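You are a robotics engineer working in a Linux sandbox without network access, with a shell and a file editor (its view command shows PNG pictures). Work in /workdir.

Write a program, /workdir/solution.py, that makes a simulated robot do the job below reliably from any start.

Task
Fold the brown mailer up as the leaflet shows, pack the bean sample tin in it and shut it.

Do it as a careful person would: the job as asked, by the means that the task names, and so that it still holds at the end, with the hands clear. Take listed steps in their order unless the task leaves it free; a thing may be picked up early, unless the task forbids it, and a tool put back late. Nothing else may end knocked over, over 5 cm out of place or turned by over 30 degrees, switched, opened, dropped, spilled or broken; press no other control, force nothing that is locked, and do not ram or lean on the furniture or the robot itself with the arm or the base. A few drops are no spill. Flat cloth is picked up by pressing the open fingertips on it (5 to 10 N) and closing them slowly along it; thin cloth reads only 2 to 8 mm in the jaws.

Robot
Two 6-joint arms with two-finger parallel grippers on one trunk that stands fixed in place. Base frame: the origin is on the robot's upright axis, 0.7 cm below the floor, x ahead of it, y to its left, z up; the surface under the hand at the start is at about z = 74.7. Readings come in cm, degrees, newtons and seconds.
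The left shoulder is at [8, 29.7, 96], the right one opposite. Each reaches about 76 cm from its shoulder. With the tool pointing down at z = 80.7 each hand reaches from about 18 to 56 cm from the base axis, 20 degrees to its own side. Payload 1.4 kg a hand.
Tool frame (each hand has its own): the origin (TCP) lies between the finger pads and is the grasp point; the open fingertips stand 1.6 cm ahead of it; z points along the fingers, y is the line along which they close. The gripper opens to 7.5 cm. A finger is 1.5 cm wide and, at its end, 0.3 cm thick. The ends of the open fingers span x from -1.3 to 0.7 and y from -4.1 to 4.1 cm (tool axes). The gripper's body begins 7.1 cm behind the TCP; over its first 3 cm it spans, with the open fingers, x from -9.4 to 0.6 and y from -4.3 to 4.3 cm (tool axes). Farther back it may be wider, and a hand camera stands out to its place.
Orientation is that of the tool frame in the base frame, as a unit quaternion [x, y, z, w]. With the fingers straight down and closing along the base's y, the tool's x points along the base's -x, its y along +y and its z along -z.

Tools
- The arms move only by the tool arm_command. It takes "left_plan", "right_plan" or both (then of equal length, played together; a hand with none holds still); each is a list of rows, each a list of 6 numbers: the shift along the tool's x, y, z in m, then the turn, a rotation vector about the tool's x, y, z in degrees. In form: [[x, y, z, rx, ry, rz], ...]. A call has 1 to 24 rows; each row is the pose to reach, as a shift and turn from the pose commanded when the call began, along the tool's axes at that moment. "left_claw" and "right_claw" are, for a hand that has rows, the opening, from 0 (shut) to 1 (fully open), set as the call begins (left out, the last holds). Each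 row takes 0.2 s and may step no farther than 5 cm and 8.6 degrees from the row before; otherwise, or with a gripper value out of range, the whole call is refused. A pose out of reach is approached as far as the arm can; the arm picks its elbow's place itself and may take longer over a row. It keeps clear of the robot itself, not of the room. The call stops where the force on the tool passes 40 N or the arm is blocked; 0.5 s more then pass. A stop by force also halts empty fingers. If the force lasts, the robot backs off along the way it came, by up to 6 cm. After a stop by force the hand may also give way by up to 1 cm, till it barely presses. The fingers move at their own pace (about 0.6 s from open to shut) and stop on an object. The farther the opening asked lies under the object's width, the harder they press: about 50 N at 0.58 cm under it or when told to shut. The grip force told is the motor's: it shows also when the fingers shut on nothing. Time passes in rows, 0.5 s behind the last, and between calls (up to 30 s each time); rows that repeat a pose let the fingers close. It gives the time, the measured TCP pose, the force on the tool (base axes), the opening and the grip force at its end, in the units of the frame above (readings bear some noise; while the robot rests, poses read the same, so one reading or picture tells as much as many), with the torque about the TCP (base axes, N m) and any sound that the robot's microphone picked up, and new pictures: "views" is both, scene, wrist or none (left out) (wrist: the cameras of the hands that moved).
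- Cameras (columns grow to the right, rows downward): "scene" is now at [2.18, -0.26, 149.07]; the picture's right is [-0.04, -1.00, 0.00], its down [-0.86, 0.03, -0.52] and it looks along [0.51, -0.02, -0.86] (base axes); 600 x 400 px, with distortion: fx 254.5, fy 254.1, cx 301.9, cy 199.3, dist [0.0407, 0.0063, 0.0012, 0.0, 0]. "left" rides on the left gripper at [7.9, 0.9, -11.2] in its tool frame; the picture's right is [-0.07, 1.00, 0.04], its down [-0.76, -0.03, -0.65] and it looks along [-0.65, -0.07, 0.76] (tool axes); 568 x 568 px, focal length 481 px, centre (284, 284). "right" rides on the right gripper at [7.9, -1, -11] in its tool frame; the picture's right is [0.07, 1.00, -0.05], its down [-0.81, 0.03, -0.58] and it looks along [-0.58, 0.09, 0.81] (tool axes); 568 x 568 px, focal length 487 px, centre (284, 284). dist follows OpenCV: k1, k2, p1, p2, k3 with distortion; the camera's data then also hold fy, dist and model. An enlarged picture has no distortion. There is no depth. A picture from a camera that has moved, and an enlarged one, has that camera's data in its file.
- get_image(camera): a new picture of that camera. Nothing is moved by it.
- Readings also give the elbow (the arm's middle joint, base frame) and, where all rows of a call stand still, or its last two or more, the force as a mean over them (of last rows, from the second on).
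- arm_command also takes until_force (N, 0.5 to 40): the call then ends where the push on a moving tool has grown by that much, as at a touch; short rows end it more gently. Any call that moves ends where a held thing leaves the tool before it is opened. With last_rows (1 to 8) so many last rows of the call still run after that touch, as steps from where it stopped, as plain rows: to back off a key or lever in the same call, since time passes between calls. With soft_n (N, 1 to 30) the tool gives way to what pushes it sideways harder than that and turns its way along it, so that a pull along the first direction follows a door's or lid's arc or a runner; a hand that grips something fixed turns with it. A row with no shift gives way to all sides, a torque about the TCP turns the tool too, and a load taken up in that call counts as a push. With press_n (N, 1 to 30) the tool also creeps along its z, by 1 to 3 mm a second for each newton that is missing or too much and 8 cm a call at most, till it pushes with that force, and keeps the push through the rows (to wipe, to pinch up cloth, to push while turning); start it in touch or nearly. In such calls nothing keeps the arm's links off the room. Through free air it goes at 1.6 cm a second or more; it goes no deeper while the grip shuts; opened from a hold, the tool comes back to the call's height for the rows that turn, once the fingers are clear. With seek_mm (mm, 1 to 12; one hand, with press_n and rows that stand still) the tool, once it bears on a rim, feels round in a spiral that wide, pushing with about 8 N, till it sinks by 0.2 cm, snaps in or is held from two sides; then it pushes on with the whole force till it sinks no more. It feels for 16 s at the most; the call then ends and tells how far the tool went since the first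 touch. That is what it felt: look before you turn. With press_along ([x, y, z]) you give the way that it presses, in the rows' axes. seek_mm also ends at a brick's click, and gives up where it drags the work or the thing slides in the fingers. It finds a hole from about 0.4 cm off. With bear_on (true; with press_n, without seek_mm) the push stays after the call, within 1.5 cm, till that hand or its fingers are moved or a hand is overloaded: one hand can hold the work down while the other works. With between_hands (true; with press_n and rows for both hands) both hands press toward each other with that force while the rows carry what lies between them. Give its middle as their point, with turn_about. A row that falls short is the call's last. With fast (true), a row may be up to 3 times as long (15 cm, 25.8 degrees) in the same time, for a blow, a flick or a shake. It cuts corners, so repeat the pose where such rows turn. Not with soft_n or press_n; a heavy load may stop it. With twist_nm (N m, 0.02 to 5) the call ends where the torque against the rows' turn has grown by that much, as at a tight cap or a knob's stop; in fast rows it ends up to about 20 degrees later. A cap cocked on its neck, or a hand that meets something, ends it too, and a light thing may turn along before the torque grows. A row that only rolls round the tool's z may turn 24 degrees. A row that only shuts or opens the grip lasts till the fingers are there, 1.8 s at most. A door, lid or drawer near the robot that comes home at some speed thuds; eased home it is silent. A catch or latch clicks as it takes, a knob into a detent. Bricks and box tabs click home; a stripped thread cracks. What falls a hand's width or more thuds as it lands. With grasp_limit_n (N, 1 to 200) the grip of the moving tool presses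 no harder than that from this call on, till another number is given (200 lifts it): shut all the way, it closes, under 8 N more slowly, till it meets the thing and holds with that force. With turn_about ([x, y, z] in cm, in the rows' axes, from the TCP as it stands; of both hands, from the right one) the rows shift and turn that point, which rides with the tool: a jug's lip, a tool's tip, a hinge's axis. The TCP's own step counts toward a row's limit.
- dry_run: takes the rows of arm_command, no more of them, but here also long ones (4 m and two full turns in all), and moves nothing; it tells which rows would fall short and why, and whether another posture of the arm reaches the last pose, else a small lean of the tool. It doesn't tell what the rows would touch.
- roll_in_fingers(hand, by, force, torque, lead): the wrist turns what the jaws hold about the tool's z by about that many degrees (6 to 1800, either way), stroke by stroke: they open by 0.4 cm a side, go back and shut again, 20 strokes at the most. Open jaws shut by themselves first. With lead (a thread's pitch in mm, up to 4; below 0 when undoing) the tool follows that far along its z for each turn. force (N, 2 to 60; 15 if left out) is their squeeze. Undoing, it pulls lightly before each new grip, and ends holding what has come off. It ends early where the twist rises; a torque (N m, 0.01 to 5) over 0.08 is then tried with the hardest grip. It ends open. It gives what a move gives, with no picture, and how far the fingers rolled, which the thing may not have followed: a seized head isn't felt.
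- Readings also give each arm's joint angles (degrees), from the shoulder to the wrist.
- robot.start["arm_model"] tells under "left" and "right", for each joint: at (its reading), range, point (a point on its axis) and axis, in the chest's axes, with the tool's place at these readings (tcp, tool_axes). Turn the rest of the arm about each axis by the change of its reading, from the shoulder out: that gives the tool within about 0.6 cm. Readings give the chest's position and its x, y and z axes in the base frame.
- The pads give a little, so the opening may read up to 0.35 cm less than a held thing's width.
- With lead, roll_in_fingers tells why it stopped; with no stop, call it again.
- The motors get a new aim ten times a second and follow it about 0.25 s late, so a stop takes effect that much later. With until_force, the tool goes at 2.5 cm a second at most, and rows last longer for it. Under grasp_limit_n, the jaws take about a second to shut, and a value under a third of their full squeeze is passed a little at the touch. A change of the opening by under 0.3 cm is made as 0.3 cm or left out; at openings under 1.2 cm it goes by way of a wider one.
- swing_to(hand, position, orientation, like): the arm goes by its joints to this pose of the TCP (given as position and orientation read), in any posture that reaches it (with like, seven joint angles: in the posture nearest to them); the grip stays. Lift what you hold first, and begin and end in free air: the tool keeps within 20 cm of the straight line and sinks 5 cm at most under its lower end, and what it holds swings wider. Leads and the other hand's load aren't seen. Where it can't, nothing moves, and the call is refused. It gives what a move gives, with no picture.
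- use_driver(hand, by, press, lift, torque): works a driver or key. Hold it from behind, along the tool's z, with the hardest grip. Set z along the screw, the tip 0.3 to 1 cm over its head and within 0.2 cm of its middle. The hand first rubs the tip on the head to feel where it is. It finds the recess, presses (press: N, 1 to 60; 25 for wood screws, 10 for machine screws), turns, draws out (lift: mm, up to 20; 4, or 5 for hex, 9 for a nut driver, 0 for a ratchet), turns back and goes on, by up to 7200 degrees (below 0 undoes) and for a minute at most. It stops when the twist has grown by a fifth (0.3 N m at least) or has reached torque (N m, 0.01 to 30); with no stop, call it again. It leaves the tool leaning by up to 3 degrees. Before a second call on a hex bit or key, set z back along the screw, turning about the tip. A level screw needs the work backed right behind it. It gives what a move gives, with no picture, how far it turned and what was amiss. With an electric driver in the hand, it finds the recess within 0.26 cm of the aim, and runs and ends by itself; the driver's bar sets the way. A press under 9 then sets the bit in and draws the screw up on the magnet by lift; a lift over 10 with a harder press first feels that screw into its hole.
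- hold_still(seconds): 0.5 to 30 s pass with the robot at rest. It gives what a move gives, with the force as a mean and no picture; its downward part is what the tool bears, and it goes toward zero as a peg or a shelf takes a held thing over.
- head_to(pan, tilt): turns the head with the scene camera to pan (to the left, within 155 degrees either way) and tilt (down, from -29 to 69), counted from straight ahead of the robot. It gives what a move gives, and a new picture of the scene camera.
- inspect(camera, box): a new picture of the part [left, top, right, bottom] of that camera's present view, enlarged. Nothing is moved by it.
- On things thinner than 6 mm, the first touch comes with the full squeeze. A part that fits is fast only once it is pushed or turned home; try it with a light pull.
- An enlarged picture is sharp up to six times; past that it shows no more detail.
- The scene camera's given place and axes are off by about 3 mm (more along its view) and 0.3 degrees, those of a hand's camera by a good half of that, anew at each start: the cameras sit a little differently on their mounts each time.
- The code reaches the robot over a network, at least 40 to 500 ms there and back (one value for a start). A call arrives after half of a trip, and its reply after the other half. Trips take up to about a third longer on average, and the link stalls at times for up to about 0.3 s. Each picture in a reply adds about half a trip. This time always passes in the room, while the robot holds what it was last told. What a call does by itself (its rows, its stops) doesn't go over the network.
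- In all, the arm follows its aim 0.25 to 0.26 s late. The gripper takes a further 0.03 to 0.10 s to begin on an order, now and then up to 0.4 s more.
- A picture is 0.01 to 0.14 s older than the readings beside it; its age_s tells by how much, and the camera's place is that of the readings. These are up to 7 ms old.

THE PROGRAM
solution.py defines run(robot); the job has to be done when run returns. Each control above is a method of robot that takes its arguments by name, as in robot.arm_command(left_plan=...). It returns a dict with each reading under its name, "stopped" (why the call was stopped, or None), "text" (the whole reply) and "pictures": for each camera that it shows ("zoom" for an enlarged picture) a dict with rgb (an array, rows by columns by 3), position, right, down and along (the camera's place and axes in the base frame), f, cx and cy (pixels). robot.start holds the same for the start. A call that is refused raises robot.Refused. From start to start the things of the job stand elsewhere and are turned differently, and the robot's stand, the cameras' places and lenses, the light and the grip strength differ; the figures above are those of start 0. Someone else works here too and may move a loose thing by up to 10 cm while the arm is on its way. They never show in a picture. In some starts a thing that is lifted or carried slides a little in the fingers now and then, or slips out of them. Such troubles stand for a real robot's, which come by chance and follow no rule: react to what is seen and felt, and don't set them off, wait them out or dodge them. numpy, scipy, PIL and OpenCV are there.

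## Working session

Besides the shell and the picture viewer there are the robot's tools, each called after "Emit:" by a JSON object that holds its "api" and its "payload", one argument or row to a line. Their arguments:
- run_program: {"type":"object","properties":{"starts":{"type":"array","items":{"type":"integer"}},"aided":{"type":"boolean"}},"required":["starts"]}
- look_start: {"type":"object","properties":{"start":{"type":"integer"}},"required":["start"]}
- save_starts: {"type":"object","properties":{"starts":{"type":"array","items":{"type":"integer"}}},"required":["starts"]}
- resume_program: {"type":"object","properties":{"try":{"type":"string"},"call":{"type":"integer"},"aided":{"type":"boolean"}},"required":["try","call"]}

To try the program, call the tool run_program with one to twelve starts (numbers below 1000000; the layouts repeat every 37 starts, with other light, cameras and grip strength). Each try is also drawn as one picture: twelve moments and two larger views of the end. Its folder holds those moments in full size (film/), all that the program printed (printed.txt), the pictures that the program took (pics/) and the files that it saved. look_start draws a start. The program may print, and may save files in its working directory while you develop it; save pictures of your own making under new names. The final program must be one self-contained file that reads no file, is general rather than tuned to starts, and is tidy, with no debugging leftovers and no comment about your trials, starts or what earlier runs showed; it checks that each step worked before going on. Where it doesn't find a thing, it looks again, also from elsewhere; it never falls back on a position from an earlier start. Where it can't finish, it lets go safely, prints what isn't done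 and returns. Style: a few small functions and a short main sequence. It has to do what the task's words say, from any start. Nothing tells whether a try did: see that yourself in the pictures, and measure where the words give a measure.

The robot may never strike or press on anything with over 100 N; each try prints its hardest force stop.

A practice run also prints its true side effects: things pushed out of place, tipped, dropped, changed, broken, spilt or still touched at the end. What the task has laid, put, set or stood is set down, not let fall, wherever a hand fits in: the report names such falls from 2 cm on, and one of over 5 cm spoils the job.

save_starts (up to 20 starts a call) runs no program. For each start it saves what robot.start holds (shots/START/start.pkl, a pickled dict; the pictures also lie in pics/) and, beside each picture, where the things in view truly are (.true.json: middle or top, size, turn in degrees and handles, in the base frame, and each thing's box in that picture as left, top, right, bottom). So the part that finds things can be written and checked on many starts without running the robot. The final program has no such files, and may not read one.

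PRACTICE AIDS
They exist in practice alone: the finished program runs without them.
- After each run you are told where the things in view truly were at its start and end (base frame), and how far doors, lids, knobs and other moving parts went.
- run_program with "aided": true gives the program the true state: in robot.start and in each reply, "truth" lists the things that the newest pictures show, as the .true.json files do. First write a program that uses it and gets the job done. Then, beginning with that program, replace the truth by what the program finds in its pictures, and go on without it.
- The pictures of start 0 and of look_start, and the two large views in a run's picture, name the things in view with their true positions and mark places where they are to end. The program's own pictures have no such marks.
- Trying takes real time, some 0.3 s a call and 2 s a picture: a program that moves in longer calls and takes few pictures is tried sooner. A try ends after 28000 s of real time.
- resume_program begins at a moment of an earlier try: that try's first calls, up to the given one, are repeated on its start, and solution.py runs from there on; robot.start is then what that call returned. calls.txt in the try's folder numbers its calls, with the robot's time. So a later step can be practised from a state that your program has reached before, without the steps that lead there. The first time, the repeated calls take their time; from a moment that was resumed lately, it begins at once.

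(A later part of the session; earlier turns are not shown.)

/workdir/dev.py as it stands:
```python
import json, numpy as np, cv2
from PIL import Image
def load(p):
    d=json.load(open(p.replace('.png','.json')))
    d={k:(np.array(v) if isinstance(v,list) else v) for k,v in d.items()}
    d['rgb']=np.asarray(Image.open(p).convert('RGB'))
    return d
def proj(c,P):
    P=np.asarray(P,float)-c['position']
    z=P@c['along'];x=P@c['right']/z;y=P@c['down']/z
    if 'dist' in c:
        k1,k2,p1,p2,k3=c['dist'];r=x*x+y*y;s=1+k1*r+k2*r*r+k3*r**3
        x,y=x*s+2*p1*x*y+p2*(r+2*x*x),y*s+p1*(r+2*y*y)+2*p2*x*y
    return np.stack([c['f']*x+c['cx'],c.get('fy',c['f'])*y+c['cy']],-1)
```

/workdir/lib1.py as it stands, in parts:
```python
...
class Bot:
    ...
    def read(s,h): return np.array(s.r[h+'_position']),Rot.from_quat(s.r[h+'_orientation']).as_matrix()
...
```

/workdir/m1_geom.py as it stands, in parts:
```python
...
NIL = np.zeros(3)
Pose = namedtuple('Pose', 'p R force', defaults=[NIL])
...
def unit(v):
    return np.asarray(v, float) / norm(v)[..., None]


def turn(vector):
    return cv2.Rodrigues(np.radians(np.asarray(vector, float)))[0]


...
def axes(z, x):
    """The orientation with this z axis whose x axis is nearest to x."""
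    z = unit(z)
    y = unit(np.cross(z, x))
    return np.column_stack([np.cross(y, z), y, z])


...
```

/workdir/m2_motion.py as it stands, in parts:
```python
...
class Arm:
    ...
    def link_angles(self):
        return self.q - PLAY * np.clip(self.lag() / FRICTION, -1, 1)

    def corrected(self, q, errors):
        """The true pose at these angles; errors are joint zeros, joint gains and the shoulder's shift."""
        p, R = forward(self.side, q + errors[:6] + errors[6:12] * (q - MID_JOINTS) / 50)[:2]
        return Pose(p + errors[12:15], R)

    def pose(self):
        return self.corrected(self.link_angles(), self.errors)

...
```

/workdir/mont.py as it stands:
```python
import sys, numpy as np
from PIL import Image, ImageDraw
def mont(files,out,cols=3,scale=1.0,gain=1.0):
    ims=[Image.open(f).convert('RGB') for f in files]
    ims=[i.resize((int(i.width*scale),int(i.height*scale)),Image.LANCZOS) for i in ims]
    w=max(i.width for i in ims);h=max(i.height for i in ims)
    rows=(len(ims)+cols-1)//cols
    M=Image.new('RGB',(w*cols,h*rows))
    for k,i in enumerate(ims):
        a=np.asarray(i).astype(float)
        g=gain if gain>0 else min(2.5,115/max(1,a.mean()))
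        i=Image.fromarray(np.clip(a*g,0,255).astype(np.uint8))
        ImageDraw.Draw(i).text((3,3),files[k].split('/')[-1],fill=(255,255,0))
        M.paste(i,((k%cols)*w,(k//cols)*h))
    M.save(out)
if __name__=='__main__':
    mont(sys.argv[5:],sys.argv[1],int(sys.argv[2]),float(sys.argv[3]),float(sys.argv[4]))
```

Emit:
{"api": "run_program", "payload": {
  "starts": [0,2,4,5,8,11,13,14],
  "aided": true
}}

```text
start 0: the program ran to its end; ended at 10 s after 5 calls; force stops 0; side effects: none; picture: runs/011_start0/film.png
truly, at the start (base frame, cm): brown mailer middle [40.6, 20.1, 74.8], turned -98.0 degrees; bean sample tin middle [40.4, -21.3, 76.4], turned -19.0 degrees; brown mailer inside top [41.0, 20.1, 75.0], turned -98.0 degrees; brown mailer front wall middle [30.9, 21.6, 74.8], turned to 0.0 degrees (shut 90.0, open 0.0); brown mailer right inner wall middle [37.6, -0.6, 74.8], turned to 0.0 degrees (shut 90.0, open 0.0); brown mailer right wall top middle [38.0, 2.8, 74.8], turned to 0.0 degrees (shut 90.0, open 0.0); brown mailer right front ear middle [29.1, 8.2, 74.8], turned to -0.0 degrees (shut 90.0, open 0.0); brown mailer left front ear middle [33.0, 34.9, 74.8], turned to -0.0 degrees (shut 90.0, open 0.0); brown mailer right outer wall middle [38.6, 6.3, 74.8], turned to 0.0 degrees (shut 90.0, open 0.0); brown mailer left outer wall middle [42.6, 34.0, 74.8], turned to 0.0 degrees (shut 90.0, open 0.0); brown mailer left wall top middle [43.1, 37.4, 74.8], turned to 0.0 degrees (shut 90.0, open 0.0); brown mailer left inner wall middle [43.6, 40.8, 74.8], turned to 0.0 degrees (shut 90.0, open 0.0); brown mailer back wall middle [50.3, 18.7, 74.8], turned to -0.0 degrees (shut 90.0, open 0.0); brown mailer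 right back ear middle [48.2, 5.4, 74.8], turned to 0.0 degrees (shut 90.0, open 0.0); brown mailer left back ear middle [52.1, 32.1, 74.8], turned to 0.0 degrees (shut 90.0, open 0.0); brown mailer lid middle [59.8, 17.3, 74.8], turned to -0.0 degrees (shut 90.0, open 0.0)
truly, at the end (base frame, cm): brown mailer middle [40.6, 20.1, 74.8], turned -98.0 degrees; bean sample tin middle [40.4, -21.3, 76.4], turned -19.0 degrees; brown mailer inside top [41.0, 20.1, 75.0], turned -98.0 degrees
truly, parts that move: brown mailer front wall turns from 90 (shut) to 0 (open) degrees: 0 at the start, 0 to 0 on the way, 0 at the end; brown mailer right inner wall turns from 90 (shut) to 0 (open) degrees: 0 at the start, 0 to 0 on the way, 0 at the end; brown mailer right wall top turns from 90 (shut) to 0 (open) degrees: 0 at the start, 0 to 0 on the way, 0 at the end; brown mailer right front ear turns from 90 (shut) to 0 (open) degrees: -0 at the start, -0 to -0 on the way, -0 at the end; brown mailer left front ear turns from 90 (shut) to 0 (open) degrees: -0 at the start, -0 to -0 on the way, -0 at the end; brown mailer right outer wall turns from 90 (shut) to 0 (open) degrees: 0 at the start, 0 to 0 on the way, 0 at the end; brown mailer left outer wall turns from 90 (shut) to 0 (open) degrees: 0 at the start, 0 to 0 on the way, 0 at the end; brown mailer left wall top turns from 90 (shut) to 0 (open) degrees: 0 at the start, 0 to 0 on the way, 0 at the end
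[ 11.94  53.25 108.57] [ 12.23  53.25 108.54] [ 11.87 -53.34 108.59]

start 2: the program ran to its end; ended at 10 s after 5 calls; force stops 0; side effects: none; picture: runs/011_start2/film.png
truly, at the start (base frame, cm): brown mailer middle [27.5, 22.9, 74.2], turned -75.0 degrees; bean sample tin middle [63.4, 22.1, 75.8], turned 79.0 degrees; brown mailer inside top [27.9, 23.0, 74.4], turned -75.0 degrees; brown mailer right inner wall middle [33.0, 2.7, 74.2], turned to 0.0 degrees (shut 90.0, open 0.0); brown mailer right wall top middle [32.1, 6.0, 74.2], turned to 0.0 degrees (shut 90.0, open 0.0); brown mailer right front ear middle [21.7, 7.4, 74.2], turned to -0.0 degrees (shut 90.0, open 0.0); brown mailer right outer wall middle [31.2, 9.4, 74.2], turned to 0.0 degrees (shut 90.0, open 0.0); brown mailer left outer wall middle [23.9, 36.4, 74.2], turned to 0.0 degrees (shut 90.0, open 0.0); brown mailer left back ear middle [33.3, 38.5, 74.2], turned to 0.0 degrees (shut 90.0, open 0.0); brown mailer left wall top middle [22.9, 39.8, 74.2], turned to 0.0 degrees (shut 90.0, open 0.0); brown mailer left inner wall middle [22.0, 43.1, 74.2], turned to 0.0 degrees (shut 90.0, open 0.0); brown mailer right back ear middle [40.4, 12.4, 74.2], turned to 0.0 degrees (shut 90.0, open 0.0); brown mailer front wall middle [18.1, 20.3, 74.2], turned to 0.0 degrees (shut 90.0, open 0.0); brown mailer left lid wing middle [43.3, 39.7, 74.2], turned to 0.0 degrees (shut 90.0, open 0.0); brown mailer back wall middle [37.0, 25.5, 74.2], turned to -0.0 degrees (shut 90.0, open 0.0); brown mailer lid middle [46.3, 28.0, 74.2], turned to -0.0 degrees (shut 90.0, open 0.0)
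truly, at the end (base frame, cm): brown mailer middle [27.5, 22.9, 74.2], turned -75.0 degrees; bean sample tin middle [63.4, 22.1, 75.8], turned 79.0 degrees; brown mailer inside top [27.9, 23.0, 74.4], turned -75.0 degrees; brown mailer left inner wall middle [22.0, 43.1, 74.2], turned to 0.0 degrees (shut 90.0, open 0.0); brown mailer left wall top middle [22.9, 39.8, 74.2], turned to 0.0 degrees (shut 90.0, open 0.0); brown mailer left outer wall middle [23.9, 36.4, 74.2], turned to 0.0 degrees (shut 90.0, open 0.0); leaflet middle [43.8, 64.9, 87.4], turned -28.0 degrees; brown mailer left back ear middle [33.3, 38.5, 74.2], turned to 0.0 degrees (shut 90.0, open 0.0)
truly, parts that move: brown mailer right inner wall turns from 90 (shut) to 0 (open) degrees: 0 at the start, 0 to 0 on the way, 0 at the end; brown mailer right wall top turns from 90 (shut) to 0 (open) degrees: 0 at the start, 0 to 0 on the way, 0 at the end; brown mailer right front ear turns from 90 (shut) to 0 (open) degrees: -0 at the start, -0 to -0 on the way, -0 at the end; brown mailer right outer wall turns from 90 (shut) to 0 (open) degrees: 0 at the start, 0 to 0 on the way, 0 at the end; brown mailer left outer wall turns from 90 (shut) to 0 (open) degrees: 0 at the start, 0 to 0 on the way, 0 at the end; brown mailer left back ear turns from 90 (shut) to 0 (open) degrees: 0 at the start, 0 to 0 on the way, 0 at the end; brown mailer left wall top turns from 90 (shut) to 0 (open) degrees: 0 at the start, 0 to 0 on the way, 0 at the end; brown mailer left inner wall turns from 90 (shut) to 0 (open) degrees: 0 at the start, 0 to 0 on the way, 0 at the end
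[ 12.04  53.38 108.77] [ 12.23  53.25 108.54] [ 12.32 -53.33 108.74]

start 4: the program ran to its end; ended at 9 s after 5 calls; force stops 0; side effects: none; picture: runs/011_start4/film.png
truly, at the start (base frame, cm): brown mailer middle [34.8, 10.8, 73.6], turned -18.0 degrees; bean sample tin middle [58.4, -18.2, 75.2], turned 92.0 degrees; brown mailer inside top [34.9, 11.2, 73.8], turned -18.0 degrees; brown mailer back wall middle [37.9, 20.1, 73.6], turned to -0.0 degrees (shut 90.0, open 0.0); brown mailer left back ear middle [25.0, 24.3, 73.6], turned to 0.0 degrees (shut 90.0, open 0.0); brown mailer lid middle [40.9, 29.3, 73.6], turned to -0.0 degrees (shut 90.0, open 0.0); brown mailer right back ear middle [50.6, 15.7, 73.6], turned to 0.0 degrees (shut 90.0, open 0.0); brown mailer left outer wall middle [21.5, 15.2, 73.6], turned to 0.0 degrees (shut 90.0, open 0.0); brown mailer front wall middle [31.7, 1.5, 73.6], turned to 0.0 degrees (shut 90.0, open 0.0); brown mailer right outer wall middle [48.0, 6.4, 73.6], turned to 0.0 degrees (shut 90.0, open 0.0); brown mailer left lid wing middle [29.5, 33.2, 73.6], turned to 0.0 degrees (shut 90.0, open 0.0); brown mailer right wall top middle [51.3, 5.3, 73.6], turned to 0.0 degrees (shut 90.0, open 0.0); brown mailer right lid wing middle [52.4, 25.6, 73.6], turned to 0.0 degrees (shut 90.0, open 0.0); brown mailer left front ear middle [18.9, 5.9, 73.6], turned to -0.0 degrees (shut 90.0, open 0.0); brown mailer right front ear middle [44.5, -2.6, 73.6], turned to -0.0 degrees (shut 90.0, open 0.0); brown mailer right inner wall middle [54.6, 4.2, 73.6], turned to 0.0 degrees (shut 90.0, open 0.0)
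truly, at the end (base frame, cm): brown mailer middle [34.8, 10.8, 73.6], turned -18.0 degrees; bean sample tin middle [58.4, -18.2, 75.2], turned 92.0 degrees; brown mailer inside top [34.9, 11.2, 73.8], turned -18.0 degrees
truly, parts that move: brown mailer back wall turns from 90 (shut) to 0 (open) degrees: -0 at the start, -0 to -0 on the way, -0 at the end; brown mailer left back ear turns from 90 (shut) to 0 (open) degrees: 0 at the start, 0 to 0 on the way, 0 at the end; brown mailer lid turns from 90 (shut) to 0 (open) degrees: -0 at the start, -0 to -0 on the way, -0 at the end; brown mailer right back ear turns from 90 (shut) to 0 (open) degrees: 0 at the start, 0 to 0 on the way, 0 at the end; brown mailer left outer wall turns from 90 (shut) to 0 (open) degrees: 0 at the start, 0 to 0 on the way, 0 at the end; brown mailer front wall turns from 90 (shut) to 0 (open) degrees: 0 at the start, 0 to 0 on the way, 0 at the end; brown mailer right outer wall turns from 90 (shut) to 0 (open) degrees: 0 at the start, 0 to 0 on the way, 0 at the end; brown mailer left lid wing turns from 90 (shut) to 0 (open) degrees: 0 at the start, 0 to 0 on the way, 0 at the end
[ 12.02  53.21 108.63] [ 12.23  53.25 108.54] [ 12.32 -53.06 108.74]

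start 5: the program ran to its end; ended at 10 s after 5 calls; force stops 0; side effects: none; picture: runs/011_start5/film.png
truly, at the start (base frame, cm): brown mailer middle [30.5, 7.9, 73.7], turned -46.0 degrees; bean sample tin middle [61.6, -13.5, 75.2], turned -175.0 degrees; brown mailer inside top [30.7, 8.2, 73.8], turned -46.0 degrees; brown mailer left back ear middle [28.1, 24.4, 73.7], turned to 0.0 degrees (shut 90.0, open 0.0); brown mailer left outer wall middle [20.8, 18.0, 73.7], turned to 0.0 degrees (shut 90.0, open 0.0); brown mailer back wall middle [37.5, 14.7, 73.7], turned to -0.0 degrees (shut 90.0, open 0.0); brown mailer left wall top middle [18.4, 20.6, 73.7], turned to 0.0 degrees (shut 90.0, open 0.0); brown mailer left inner wall middle [16.0, 23.0, 73.7], turned to 0.0 degrees (shut 90.0, open 0.0); brown mailer left lid wing middle [36.3, 30.2, 73.7], turned to 0.0 degrees (shut 90.0, open 0.0); brown mailer lid middle [44.5, 21.4, 73.7], turned to -0.0 degrees (shut 90.0, open 0.0); brown mailer front wall middle [23.4, 1.2, 73.7], turned to 0.0 degrees (shut 90.0, open 0.0); brown mailer right back ear middle [46.8, 4.9, 73.7], turned to 0.0 degrees (shut 90.0, open 0.0); brown mailer right outer wall middle [40.1, -2.2, 73.7], turned to 0.0 degrees (shut 90.0, open 0.0); brown mailer tuck flap middle [51.2, 27.8, 73.7], turned to -0.0 degrees (shut 90.0, open 0.0); brown mailer right lid wing middle [53.0, 12.8, 73.7], turned to 0.0 degrees (shut 90.0, open 0.0); brown mailer right wall top middle [42.5, -4.7, 73.7], turned to 0.0 degrees (shut 90.0, open 0.0)
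truly, at the end (base frame, cm): brown mailer middle [30.5, 7.9, 73.7], turned -46.0 degrees; bean sample tin middle [61.6, -13.5, 75.2], turned -175.0 degrees; brown mailer inside top [30.7, 8.2, 73.8], turned -46.0 degrees
truly, parts that move: brown mailer left back ear turns from 90 (shut) to 0 (open) degrees: 0 at the start, 0 to 0 on the way, 0 at the end; brown mailer left outer wall turns from 90 (shut) to 0 (open) degrees: 0 at the start, 0 to 0 on the way, 0 at the end; brown mailer back wall turns from 90 (shut) to 0 (open) degrees: -0 at the start, -0 to -0 on the way, -0 at the end; brown mailer left wall top turns from 90 (shut) to 0 (open) degrees: 0 at the start, 0 to 0 on the way, 0 at the end; brown mailer left inner wall turns from 90 (shut) to 0 (open) degrees: 0 at the start, 0 to 0 on the way, 0 at the end; brown mailer left lid wing turns from 90 (shut) to 0 (open) degrees: 0 at the start, 0 to 0 on the way, 0 at the end; brown mailer lid turns from 90 (shut) to 0 (open) degrees: -0 at the start, -0 to -0 on the way, -0 at the end; brown mailer front wall turns from 90 (shut) to 0 (open) degrees: 0 at the start, 0 to 0 on the way, 0 at the end
[ 12.3   53.3  108.64] [ 12.23  53.25 108.54] [ 11.86 -53.13 108.59]

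start 8: the program ran to its end; ended at 11 s after 5 calls; force stops 0; side effects: none; picture: runs/011_start8/film.png
truly, at the start (base frame, cm): brown mailer middle [32.1, 0.8, 73.3], turned -41.0 degrees; bean sample tin middle [55.7, -23.4, 74.9], turned -167.0 degrees; brown mailer inside top [32.3, 1.1, 73.5], turned -41.0 degrees; brown mailer left outer wall middle [21.6, 10.1, 73.3], turned to 0.0 degrees (shut 90.0, open 0.0); brown mailer left wall top middle [18.9, 12.4, 73.3], turned to 0.0 degrees (shut 90.0, open 0.0); brown mailer left back ear middle [28.3, 17.0, 73.3], turned to 0.0 degrees (shut 90.0, open 0.0); brown mailer left inner wall middle [16.4, 14.6, 73.3], turned to 0.0 degrees (shut 90.0, open 0.0); brown mailer back wall middle [38.6, 8.2, 73.3], turned to -0.0 degrees (shut 90.0, open 0.0); brown mailer front wall middle [25.6, -6.5, 73.3], turned to 0.0 degrees (shut 90.0, open 0.0); brown mailer left lid wing middle [36.0, 23.5, 73.3], turned to 0.0 degrees (shut 90.0, open 0.0); brown mailer lid middle [44.9, 15.4, 73.3], turned to -0.0 degrees (shut 90.0, open 0.0); brown mailer right outer wall middle [42.6, -8.4, 73.3], turned to 0.0 degrees (shut 90.0, open 0.0); brown mailer right back ear middle [48.6, -0.8, 73.3], turned to 0.0 degrees (shut 90.0, open 0.0); brown mailer right front ear middle [35.8, -15.4, 73.3], turned to -0.0 degrees (shut 90.0, open 0.0); brown mailer right wall top middle [45.2, -10.7, 73.3], turned to 0.0 degrees (shut 90.0, open 0.0); brown mailer right lid wing middle [54.1, 7.6, 73.3], turned to 0.0 degrees (shut 90.0, open 0.0)
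truly, at the end (base frame, cm): brown mailer middle [32.1, 0.8, 73.3], turned -41.0 degrees; bean sample tin middle [55.7, -23.4, 74.9], turned -167.0 degrees; brown mailer inside top [32.3, 1.1, 73.5], turned -41.0 degrees
truly, parts that move: brown mailer left outer wall turns from 90 (shut) to 0 (open) degrees: 0 at the start, 0 to 0 on the way, 0 at the end; brown mailer left wall top turns from 90 (shut) to 0 (open) degrees: 0 at the start, 0 to 0 on the way, 0 at the end; brown mailer left back ear turns from 90 (shut) to 0 (open) degrees: 0 at the start, 0 to 0 on the way, 0 at the end; brown mailer left inner wall turns from 90 (shut) to 0 (open) degrees: 0 at the start, 0 to 0 on the way, 0 at the end; brown mailer back wall turns from 90 (shut) to 0 (open) degrees: -0 at the start, -0 to -0 on the way, -0 at the end; brown mailer front wall turns from 90 (shut) to 0 (open) degrees: 0 at the start, 0 to 0 on the way, 0 at the end; brown mailer left lid wing turns from 90 (shut) to 0 (open) degrees: 0 at the start, 0 to 0 on the way, 0 at the end; brown mailer lid turns from 90 (shut) to 0 (open) degrees: -0 at the start, -0 to -0 on the way, -0 at the end
[ 12.2   53.33 108.82] [ 12.23  53.25 108.54] [ 12.4  -53.39 108.98]

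start 11: the program ran to its end; ended at 11 s after 5 calls; force stops 0; side effects: none; picture: runs/011_start11/film.png
truly, at the start (base frame, cm): brown mailer middle [29.8, 6.3, 74.2], turned -39.0 degrees; bean sample tin middle [62.7, 9.0, 75.8], turned 149.0 degrees; brown mailer inside top [30.1, 6.6, 74.4], turned -39.0 degrees; brown mailer left lid wing middle [32.8, 29.1, 74.2], turned to 0.0 degrees (shut 90.0, open 0.0); brown mailer front wall middle [23.7, -1.3, 74.2], turned to 0.0 degrees (shut 90.0, open 0.0); brown mailer lid middle [42.1, 21.4, 74.2], turned to -0.0 degrees (shut 90.0, open 0.0); brown mailer right front ear middle [34.2, -9.7, 74.2], turned to -0.0 degrees (shut 90.0, open 0.0); brown mailer tuck flap middle [47.9, 28.6, 74.2], turned to -0.0 degrees (shut 90.0, open 0.0); brown mailer left back ear middle [25.5, 22.3, 74.2], turned to 0.0 degrees (shut 90.0, open 0.0); brown mailer right outer wall middle [40.7, -2.5, 74.2], turned to 0.0 degrees (shut 90.0, open 0.0); brown mailer back wall middle [36.0, 13.9, 74.2], turned to -0.0 degrees (shut 90.0, open 0.0); brown mailer right wall top middle [43.4, -4.7, 74.2], turned to 0.0 degrees (shut 90.0, open 0.0); brown mailer right inner wall middle [46.1, -6.9, 74.2], turned to 0.0 degrees (shut 90.0, open 0.0); brown mailer right lid wing middle [51.5, 13.9, 74.2], turned to 0.0 degrees (shut 90.0, open 0.0); brown mailer left outer wall middle [19.0, 15.1, 74.2], turned to 0.0 degrees (shut 90.0, open 0.0); brown mailer right back ear middle [46.4, 5.3, 74.2], turned to 0.0 degrees (shut 90.0, open 0.0)
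truly, at the end (base frame, cm): brown mailer middle [29.8, 6.3, 74.2], turned -39.0 degrees; bean sample tin middle [62.7, 9.0, 75.8], turned 149.0 degrees; brown mailer inside top [30.1, 6.6, 74.4], turned -39.0 degrees
truly, parts that move: brown mailer left lid wing turns from 90 (shut) to 0 (open) degrees: 0 at the start, 0 to 0 on the way, 0 at the end; brown mailer front wall turns from 90 (shut) to 0 (open) degrees: 0 at the start, 0 to 0 on the way, 0 at the end; brown mailer lid turns from 90 (shut) to 0 (open) degrees: -0 at the start, -0 to -0 on the way, -0 at the end; brown mailer right front ear turns from 90 (shut) to 0 (open) degrees: -0 at the start, -0 to -0 on the way, -0 at the end; brown mailer tuck flap turns from 90 (shut) to 0 (open) degrees: -0 at the start, -0 to -0 on the way, -0 at the end; brown mailer left back ear turns from 90 (shut) to 0 (open) degrees: 0 at the start, 0 to 0 on the way, 0 at the end; brown mailer right outer wall turns from 90 (shut) to 0 (open) degrees: 0 at the start, 0 to 0 on the way, 0 at the end; brown mailer back wall turns from 90 (shut) to 0 (open) degrees: -0 at the start, -0 to -0 on the way, -0 at the end
[ 12.01  53.44 108.63] [ 12.23  53.25 108.54] [ 12.55 -53.27 108.65]

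start 13: the program ran to its end; ended at 11 s after 5 calls; force stops 0; side effects: none; picture: runs/011_start13/film.png
truly, at the start (base frame, cm): brown mailer middle [37.8, 7.5, 74.4], turned -59.0 degrees; bean sample tin middle [61.8, -21.2, 75.9], turned -91.0 degrees; brown mailer inside top [38.2, 7.7, 74.5], turned -59.0 degrees; brown mailer left outer wall middle [30.6, 19.5, 74.4], turned to 0.0 degrees (shut 90.0, open 0.0); brown mailer left front ear middle [22.6, 14.1, 74.4], turned to -0.0 degrees (shut 90.0, open 0.0); brown mailer left wall top middle [28.8, 22.5, 74.4], turned to 0.0 degrees (shut 90.0, open 0.0); brown mailer front wall middle [29.4, 2.5, 74.4], turned to 0.0 degrees (shut 90.0, open 0.0); brown mailer left inner wall middle [27.0, 25.4, 74.4], turned to 0.0 degrees (shut 90.0, open 0.0); brown mailer left back ear middle [39.1, 24.0, 74.4], turned to 0.0 degrees (shut 90.0, open 0.0); brown mailer back wall middle [46.2, 12.6, 74.4], turned to -0.0 degrees (shut 90.0, open 0.0); brown mailer right outer wall middle [45.1, -4.5, 74.4], turned to 0.0 degrees (shut 90.0, open 0.0); brown mailer left lid wing middle [48.4, 28.0, 74.4], turned to 0.0 degrees (shut 90.0, open 0.0); brown mailer right front ear middle [36.5, -9.0, 74.4], turned to -0.0 degrees (shut 90.0, open 0.0); brown mailer lid middle [54.5, 17.5, 74.4], turned to -0.0 degrees (shut 90.0, open 0.0); brown mailer right back ear middle [53.1, 1.0, 74.4], turned to 0.0 degrees (shut 90.0, open 0.0); brown mailer right wall top middle [46.9, -7.5, 74.4], turned to 0.0 degrees (shut 90.0, open 0.0)
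truly, at the end (base frame, cm): brown mailer middle [37.8, 7.5, 74.4], turned -59.0 degrees; bean sample tin middle [61.8, -21.2, 75.9], turned -91.0 degrees; brown mailer inside top [38.2, 7.7, 74.5], turned -59.0 degrees
truly, parts that move: brown mailer left outer wall turns from 90 (shut) to 0 (open) degrees: 0 at the start, 0 to 0 on the way, 0 at the end; brown mailer left front ear turns from 90 (shut) to 0 (open) degrees: -0 at the start, -0 to -0 on the way, -0 at the end; brown mailer left wall top turns from 90 (shut) to 0 (open) degrees: 0 at the start, 0 to 0 on the way, 0 at the end; brown mailer front wall turns from 90 (shut) to 0 (open) degrees: 0 at the start, 0 to 0 on the way, 0 at the end; brown mailer left inner wall turns from 90 (shut) to 0 (open) degrees: 0 at the start, 0 to 0 on the way, 0 at the end; brown mailer left back ear turns from 90 (shut) to 0 (open) degrees: 0 at the start, 0 to 0 on the way, 0 at the end; brown mailer back wall turns from 90 (shut) to 0 (open) degrees: -0 at the start, -0 to -0 on the way, -0 at the end; brown mailer right outer wall turns from 90 (shut) to 0 (open) degrees: 0 at the start, 0 to 0 on the way, 0 at the end
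[ 12.15  53.45 108.92] [ 12.23  53.25 108.54] [ 12.41 -53.3  108.92]

start 14: the program ran to its end; ended at 9 s after 5 calls; force stops 0; side effects: none; picture: runs/011_start14/film.png
truly, at the start (base frame, cm): brown mailer middle [33.2, 5.3, 74.8], turned -52.0 degrees; bean sample tin middle [58.8, -2.2, 76.4], turned 129.0 degrees; brown mailer inside top [33.5, 5.5, 75.0], turned -52.0 degrees; brown mailer right front ear middle [33.7, -11.3, 74.8], turned to -0.0 degrees (shut 90.0, open 0.0); brown mailer left back ear middle [32.6, 21.8, 74.8], turned to 0.0 degrees (shut 90.0, open 0.0); brown mailer left lid wing middle [41.3, 26.8, 74.8], turned to 0.0 degrees (shut 90.0, open 0.0); brown mailer left outer wall middle [24.6, 16.4, 74.8], turned to 0.0 degrees (shut 90.0, open 0.0); brown mailer right outer wall middle [41.7, -5.8, 74.8], turned to 0.0 degrees (shut 90.0, open 0.0); brown mailer front wall middle [25.4, -0.7, 74.8], turned to 0.0 degrees (shut 90.0, open 0.0); brown mailer left wall top middle [22.5, 19.1, 74.8], turned to 0.0 degrees (shut 90.0, open 0.0); brown mailer back wall middle [40.9, 11.2, 74.8], turned to -0.0 degrees (shut 90.0, open 0.0); brown mailer right wall top middle [43.8, -8.6, 74.8], turned to 0.0 degrees (shut 90.0, open 0.0); brown mailer left inner wall middle [20.4, 21.8, 74.8], turned to 0.0 degrees (shut 90.0, open 0.0); brown mailer right inner wall middle [45.9, -11.3, 74.8], turned to 0.0 degrees (shut 90.0, open 0.0); brown mailer lid middle [48.6, 17.1, 74.8], turned to -0.0 degrees (shut 90.0, open 0.0); brown mailer left front ear middle [17.3, 10.0, 74.8], turned to -0.0 degrees (shut 90.0, open 0.0)
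truly, at the end (base frame, cm): brown mailer middle [33.2, 5.3, 74.8], turned -52.0 degrees; bean sample tin middle [58.8, -2.2, 76.4], turned 129.0 degrees; brown mailer inside top [33.5, 5.5, 75.0], turned -52.0 degrees
truly, parts that move: brown mailer right front ear turns from 90 (shut) to 0 (open) degrees: -0 at the start, -0 to -0 on the way, -0 at the end; brown mailer left back ear turns from 90 (shut) to 0 (open) degrees: 0 at the start, 0 to 0 on the way, 0 at the end; brown mailer left lid wing turns from 90 (shut) to 0 (open) degrees: 0 at the start, 0 to 0 on the way, 0 at the end; brown mailer left outer wall turns from 90 (shut) to 0 (open) degrees: 0 at the start, 0 to 0 on the way, 0 at the end; brown mailer right outer wall turns from 90 (shut) to 0 (open) degrees: 0 at the start, 0 to 0 on the way, 0 at the end; brown mailer front wall turns from 90 (shut) to 0 (open) degrees: 0 at the start, 0 to 0 on the way, 0 at the end; brown mailer left wall top turns from 90 (shut) to 0 (open) degrees: 0 at the start, 0 to 0 on the way, 0 at the end; brown mailer back wall turns from 90 (shut) to 0 (open) degrees: -0 at the start, -0 to -0 on the way, -0 at the end
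[ 12.44  53.43 108.89] [ 12.23  53.25 108.54] [ 12.01 -53.12 108.5 ]
```

```bash
cd /workdir && cat > /tmp/a.py <<'E'
import pickle,glob,numpy as np,cv2,sys
sys.path.insert(0,'/workdir')
from dev import proj
ims=[]
for s in (0,2,4,5,8,11,13,14):
    d=pickle.load(open(f'runs/011_start{s}/survey.pkl','rb'));c=d['wide']
    z=[t for t in d['truth'] if t['name']=='brown mailer'][0]['foot_top_z'][0]
    S=3.4
    gx,gy=np.meshgrid(100-np.arange(100*S)/S,80-np.arange(140*S)/S,indexing='ij')
    px=proj(c,np.stack([gx,gy,gx*0+z],-1)).astype(np.float32)
    im=cv2.remap(c['rgb'],px[...,0],px[...,1],cv2.INTER_LINEAR);im=np.clip(im*(120/im.mean()),0,255).astype(np.uint8)
    P=lambda x,y:(int((80-y)*S),int((100-x)*S))
    for x in range(20,90,10):
        for y in range(-40,70,10): cv2.circle(im,P(x,y),2 if (x,y)==(40,0) else 0,(255,255,0),-1)
    for t in d['truth']:
        if t['name']=='leaflet':
            print(s,t)
            b=cv2.boxPoints(((t['centre'][0],t['centre'][1]),t['size'][:2],t['yaw']));cv2.polylines(im,[np.array([P(*p) for p in b])],True,(255,0,0))
    cv2.putText(im,str(s),(5,20),0,.7,(255,255,0));ims.append(im)
cv2.imwrite('/tmp/m.png',np.vstack([np.hstack(ims[:4]),np.hstack(ims[4:])])[...,::-1])
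E
python3 /tmp/a.py
```

```text
2 {'name': 'leaflet', 'centre': [43.8, 64.9, 87.4], 'size': [42.0, 19.3, 26.5], 'yaw': -28.0, 'tilt': 0, 'foot_top_z': [74.1, 100.6]}
```

View /tmp/m.png

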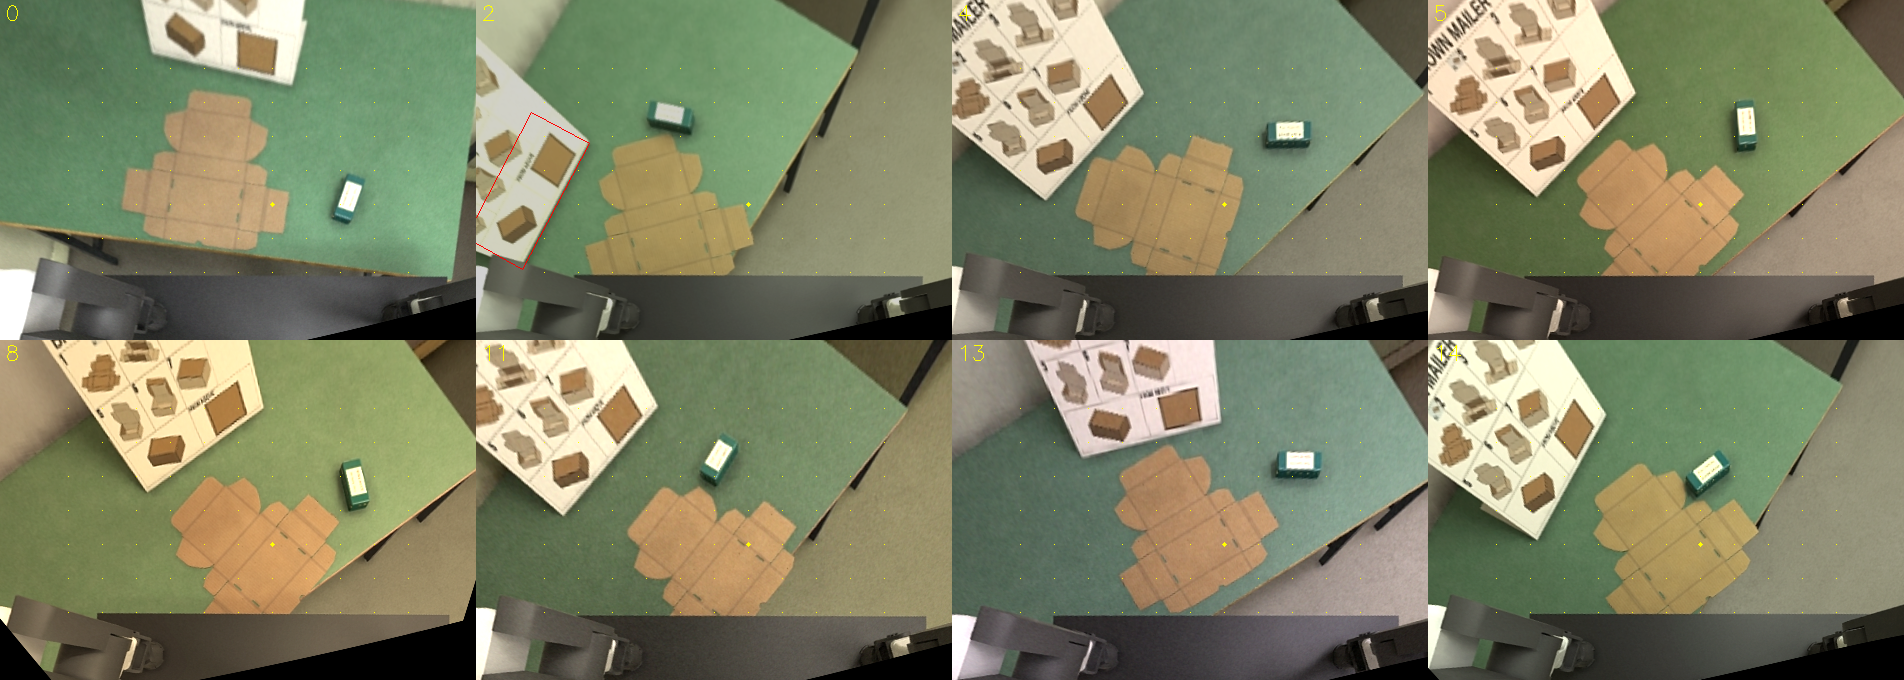

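```bash
cd /workdir && cat > m3_model.py <<'E'

# ---------------------------------------------------------------- the mailer

CARD = .3
HALF_WIDTH, HALF_DEPTH, WALL = 10.85, 6.65, 6.25
Panel = namedtuple('Panel', 'parent hinge out corners')


def make_panels():
    """Each panel of the flat blank: its parent, a point of its crease, the way it extends, its corners."""
    def both(half):
        return half + [(-u, v) for u, v in half[::-1]]

    ear = [(10.5, 6.95), (16.3, 6.95), (16.65, 7.3), (16.65, 11.15), (14.2, 12.48), (10.5, 12.73)]
    table = {
        'base': (None, NIL, NIL, both([(10.85, -6.65), (10.85, 6.65)])),
        'front': ('base', 6.65, -V, both([(.4, -11.93), (.85, -12.28), (1.05, -12.9), (10.5, -12.9), (10.5, -6.65)])),
        'back': ('base', 6.65, V, both([(10.5, 6.65), (10.5, 12.9)])),
        'lid': ('back', 12.9, V, both([(9.7, 12.9), (9.7, 25.85)])),
        'tuck': ('lid', 25.85, V, both([(9.25, 25.85), (9.25, 29.3), (9.08, 30.2), (8.58, 30.93), (7.85, 31.43),
                                        (6.95, 31.6)]))}
    for side, s in (('right ', 1), ('left ', -1)):
        for name, (parent, crease, corners) in {
            'outer': ('base', 10.85, [(10.85, -6.65), (11.3, -6.8), (17.1, -6.8), (17.1, 6.8), (11.3, 6.8),
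                                      (10.85, 6.65)]),
            'top': (side + 'outer', 17.1, [(17.1, -6.4), (17.8, -6.4), (17.8, 6.4), (17.1, 6.4)]),
            'inner': (side + 'top', 17.8, [(u, v) for v, u in both([(6.4, 17.8), (6.08, 23.85), (4.75, 23.85),
                                                                    (4.5, 24.15), (2.45, 24.15), (2.2, 23.85)])]),
            'back ear': ('back', 10.5, ear),
            'front ear': ('front', 10.5, [(u, -v) for u, v in ear]),
            'wing': ('lid', 9.7, [(9.7, 13.2), (10.6, 13.36), (11.5, 13.85), (12.4, 14.62), (13.3, 15.72),
                                  (14.2, 17.1), (15.05, 18.7), (15.05, 23.35), (9.7, 25.25)])}.items():
            table[side + name] = (parent, crease, s * U, [(s * u, v) for u, v in corners])
    return {name: Panel(parent, crease * out + CARD / 2 * Z, out, np.array([(u, v, CARD / 2) for u, v in corners]))
            for name, (parent, crease, out, corners) in table.items()}


PANELS = make_panels()


class Mailer:
    """Where the mailer lies (x, y, the table's z, yaw) and how far each crease is folded."""

    def __init__(self, place, folds=None):
        self.place, self.folds = np.array(place, float), dict(folds or dict.fromkeys(PANELS, 0.))

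    def world(self, points):
        return self.place[:3] + points @ turn(self.place[3] * Z).T

    def local(self, points):
        return (points - self.place[:3]) @ turn(self.place[3] * Z)

    def hand(self, pose):
        R = turn(self.place[3] * Z)
        return Pose(self.world(pose.p), R @ pose.R, R @ pose.force)

    def folded(self, name, points):
        """Where points of a panel of the flat blank are now, in the mailer's axes."""
        while name != 'base':
            panel = PANELS[name]
            points = panel.hinge + (points - panel.hinge) @ turn(self.folds[name] * np.cross(panel.out, Z)).T
            name = panel.parent
        return points

E
cat > m4_vision.py <<'E'

# ---------------------------------------------------------------- seeing

def camera_axes(pic):
    return np.column_stack([pic['right'], pic['down'], pic['along']])


def project(pic, points):
    x, y, z = np.moveaxis((points - pic['position']) @ camera_axes(pic), -1, 0)
    x, y = x / np.maximum(z, .1), y / np.maximum(z, .1)
    k1, k2, p1, p2, k3 = pic.get('dist', np.zeros(5))
    r = x * x + y * y
    radial = 1 + r * (k1 + r * (k2 + r * k3))
    return np.stack([pic['f'] * (x * radial + 2 * p1 * x * y + p2 * (r + 2 * x * x)) + pic['cx'] - .5,
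                     pic.get('fy', pic['f']) * (y * radial + 2 * p2 * x * y + p1 * (r + 2 * y * y)) + pic['cy'] - .5], -1)


def sample(image, pixels):
    return map_coordinates(image, np.moveaxis(pixels[..., ::-1], -1, 0), order=1, mode='nearest')


def blur(image, sigma):
    return cv2.GaussianBlur(np.asarray(image, np.float32), (0, 0), sigma)


def redness(rgb):
    rgb = blur(rgb, 1.2) + 4
    return np.log(rgb[..., 0] / rgb[..., 1])


def signed_distance(mask):
    """Distance in pixels from the mask's border, negative inside."""
    outside, inside = (cv2.distanceTransform(m.astype(np.uint8), cv2.DIST_L2, 0) for m in (~mask, mask))
    return np.where(mask, .5 - inside, outside - .5)


def make_blank_field():
    mask = np.zeros((2000, 2000), np.uint8)
    for panel in PANELS.values():
        cv2.fillPoly(mask, [np.int32((panel.corners[:, :2] + 40) * 25 * 16)], 1, shift=4)
    return signed_distance(mask > 0) / 25 + .02


BLANK_FIELD = make_blank_field()


def blank_distance(points):
    """How far points in the mailer's axes lie outside the flat blank's outline."""
    return sample(BLANK_FIELD, (points[..., :2] + 40) * 25)


def outline_rays(pic):
    """Rays, in the camera's axes, along the border between brown card and green table."""
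    red = redness(pic['rgb'])
    down, across = np.gradient(blur(red, 1.2))
    rows, columns = np.nonzero(cv2.Canny(np.int16(across * 1e4), np.int16(down * 1e4), 250, 400, L2gradient=True))
    pixels = np.column_stack([columns, rows])
    way = unit(np.column_stack([across[rows, columns], down[rows, columns]]))
    profile = sample(red, pixels + np.arange(-6, 7)[:, None, None] * way)
    low, high = profile[:2].mean(0), profile[-2:].mean(0)
    clean = high - low > max(.25, .8 * np.percentile(np.r_[high - low, 0], 85))
    shift = (.5 - (profile[2:-2] - low)[:, clean] / (high - low)[clean]).sum(0)
    pixels = (pixels[clean] + shift[:, None] * way[clean])[::3]
    return np.column_stack([pixels + .5 - [pic['cx'], pic['cy']], np.full(len(pixels), pic['f'])])


def outline_misfit(mailer, eye, rays):
    eye, rays = mailer.local(eye), rays @ turn(mailer.place[3] * Z)
    slopes = rays / np.minimum(rays[:, 2:], -1)
    return np.minimum(*(blank_distance(eye + (z - eye[2]) * slopes) for z in (0, CARD)))


def fit(misfit, start, spread, scales, usual=None):
    """Robust least squares, from coarse to fine, with a weak pull towards the usual values."""
    usual, found = start if usual is None else usual, start
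    for scale in scales:
        def cost(x):
            e = misfit(x) / scale
            return np.r_[.3 * e / np.hypot(1, e), (x - usual) / spread]
        found = least_squares(lambda t: cost(found + (t - 1) * spread), np.ones(len(start)), diff_step=.003,
                              max_nfev=12, ftol=1e-3).x * spread - spread + found
    return found


PLAN_STEP = .5
PLAN = np.stack(np.meshgrid(np.arange(0, 100, PLAN_STEP), np.arange(-65, 85, PLAN_STEP), [0.]), -1)[:, :, 0]


def from_above(pic, height):
    """The picture redrawn as a plan of the level at this height."""
    return cv2.remap(pic['rgb'], np.float32(project(pic, PLAN + height * Z)), None, cv2.INTER_LINEAR)


def spot_blank(pic, height):
    """The rough place of the flat blank in a wide picture, and how well it matches."""
    red = np.pad(np.clip(redness(from_above(pic, height)), -.2, .2), 75)
    grid = np.stack(np.meshgrid(*[np.arange(-75, 76) * PLAN_STEP] * 2, [0.]), -1)[:, :, 0]
    found = []
    for yaw in range(-225, 135, 5):
        distance = blank_distance(grid @ turn(yaw * Z))
        shape = np.float32(distance < 0) - np.float32((distance > 0) & (distance < 4))
        _, match, _, (column, row) = cv2.minMaxLoc(cv2.matchTemplate(red, shape / abs(shape).sum(), cv2.TM_CCORR))
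        found.append((match, [*PLAN[row, column, :2], height, yaw]))
    return max(found)


def fit_blank(pic, place, height_spread):
    rays = outline_rays(pic) @ camera_axes(pic).T

    def misfit(x):
        return outline_misfit(Mailer(x[:4]), pic['position'], rays) - x[4]
    found = fit(misfit, np.r_[place, 0], np.array([5, 5, height_spread, 15, .05]), (1.5, .5, .15))
    return found[:4], np.sum(abs(misfit(found)) < .2)


ERROR_SPREAD = np.repeat([2.5, 2.5, .7, .7, .6, .15, .2], 3)


def take_view(arm, mailer, pic):
    """What is needed of a hand camera's picture of the flat blank to calibrate the arm."""
    p, R, _ = arm.read
    return arm.link_angles(), Mailer(mailer.place), R.T @ (pic['position'] - p), outline_rays(pic) @ camera_axes(pic).T @ R


def view_misfit(arm, errors, view):
    q, mailer, eye, rays = view
    p, R, _ = arm.corrected(q, errors)
    return outline_misfit(mailer, p + R @ (eye + errors[15:18]), rays @ (R @ turn(errors[18:])).T)


def fit_arm(arm, views, scales):
    arm.errors = fit(lambda errors: np.concatenate([view_misfit(arm, errors, view) for view in views]),
                     arm.errors, ERROR_SPREAD, scales, np.zeros(len(ERROR_SPREAD)))

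E
cat > /tmp/a.py <<'E'
import glob,time,pickle
for f in sorted(glob.glob('m[1-9]_*.py')): exec(open(f).read())
np.set_printoptions(precision=2,suppress=True,linewidth=200)
for s in (0,2,4,5,8,11,13,14):
    d=pickle.load(open(f'runs/011_start{s}/survey.pkl','rb'));t=time.time()
    m=[t for t in d['truth'] if t['name']=='brown mailer'][0];T=np.r_[m['centre'][:2],m['centre'][2]-.15,m['yaw']]
    sc,pl=spot_blank(d['wide'],74.2);p2,n=fit_blank(d['zoom'],pl,1.5)
    rays=outline_rays(d['zoom'])@camera_axes(d['zoom']).T;e=outline_misfit(Mailer(p2),d['zoom']['position'],rays)
    print(s,round(sc,3),pl-T,p2-T,n,len(e),np.median(e).round(3),np.median(abs(e-np.median(e))).round(3),round(time.time()-t,1))
E
python3 /tmp/a.py
```

```text
0 0.149 [ 0.9  -0.1  -0.45 -2.  ] [ 0.16 -0.63  0.11 -0.53] 382 500 0.04 0.038 0.2
2 0.111 [0.5  0.1  0.15 0.  ] [ 0.13 -0.03  0.45 -0.06] 264 329 0.042 0.037 0.2
4 0.144 [ 0.2   0.2   0.75 -2.  ] [-0.2  -0.18  1.09 -0.43] 409 459 0.037 0.028 0.2
5 0.144 [0.   0.1  0.65 1.  ] [-0.17  0.4   0.04 -0.08] 438 516 0.034 0.035 0.3
8 0.126 [ 0.4  -0.3   1.05  1.  ] [ 0.24 -0.15  0.32 -0.62] 485 596 0.018 0.033 0.2
11 0.133 [ 0.7  -0.3   0.15 -1.  ] [-0.01 -0.73  0.68 -0.11] 322 424 0.056 0.055 0.2
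13 0.167 [ 0.2   0.   -0.05 -1.  ] [ 0.09 -0.31 -0.19  0.16] 411 490 0.031 0.045 0.2
14 0.119 [ 0.8   0.2  -0.45 -3.  ] [ 0.57 -0.15 -0.09 -0.41] 329 425 0.038 0.04 0.2
```

```bash
cd /workdir && ls runs/011_start0/pics; python3 mont.py /tmp/m.png 4 0.6 0 $(for i in 0 2 4 5 8 11 13 14; do ls runs/011_start$i/pics/*.png | tail -1; done)
```

```text
000_left.json
000_left.png
000_right.json
000_right.png
000_scene.json
000_scene.png
004_scene.json
004_scene.png
005_zoom.json
005_zoom.png
006_zoom.json
006_zoom.png
```

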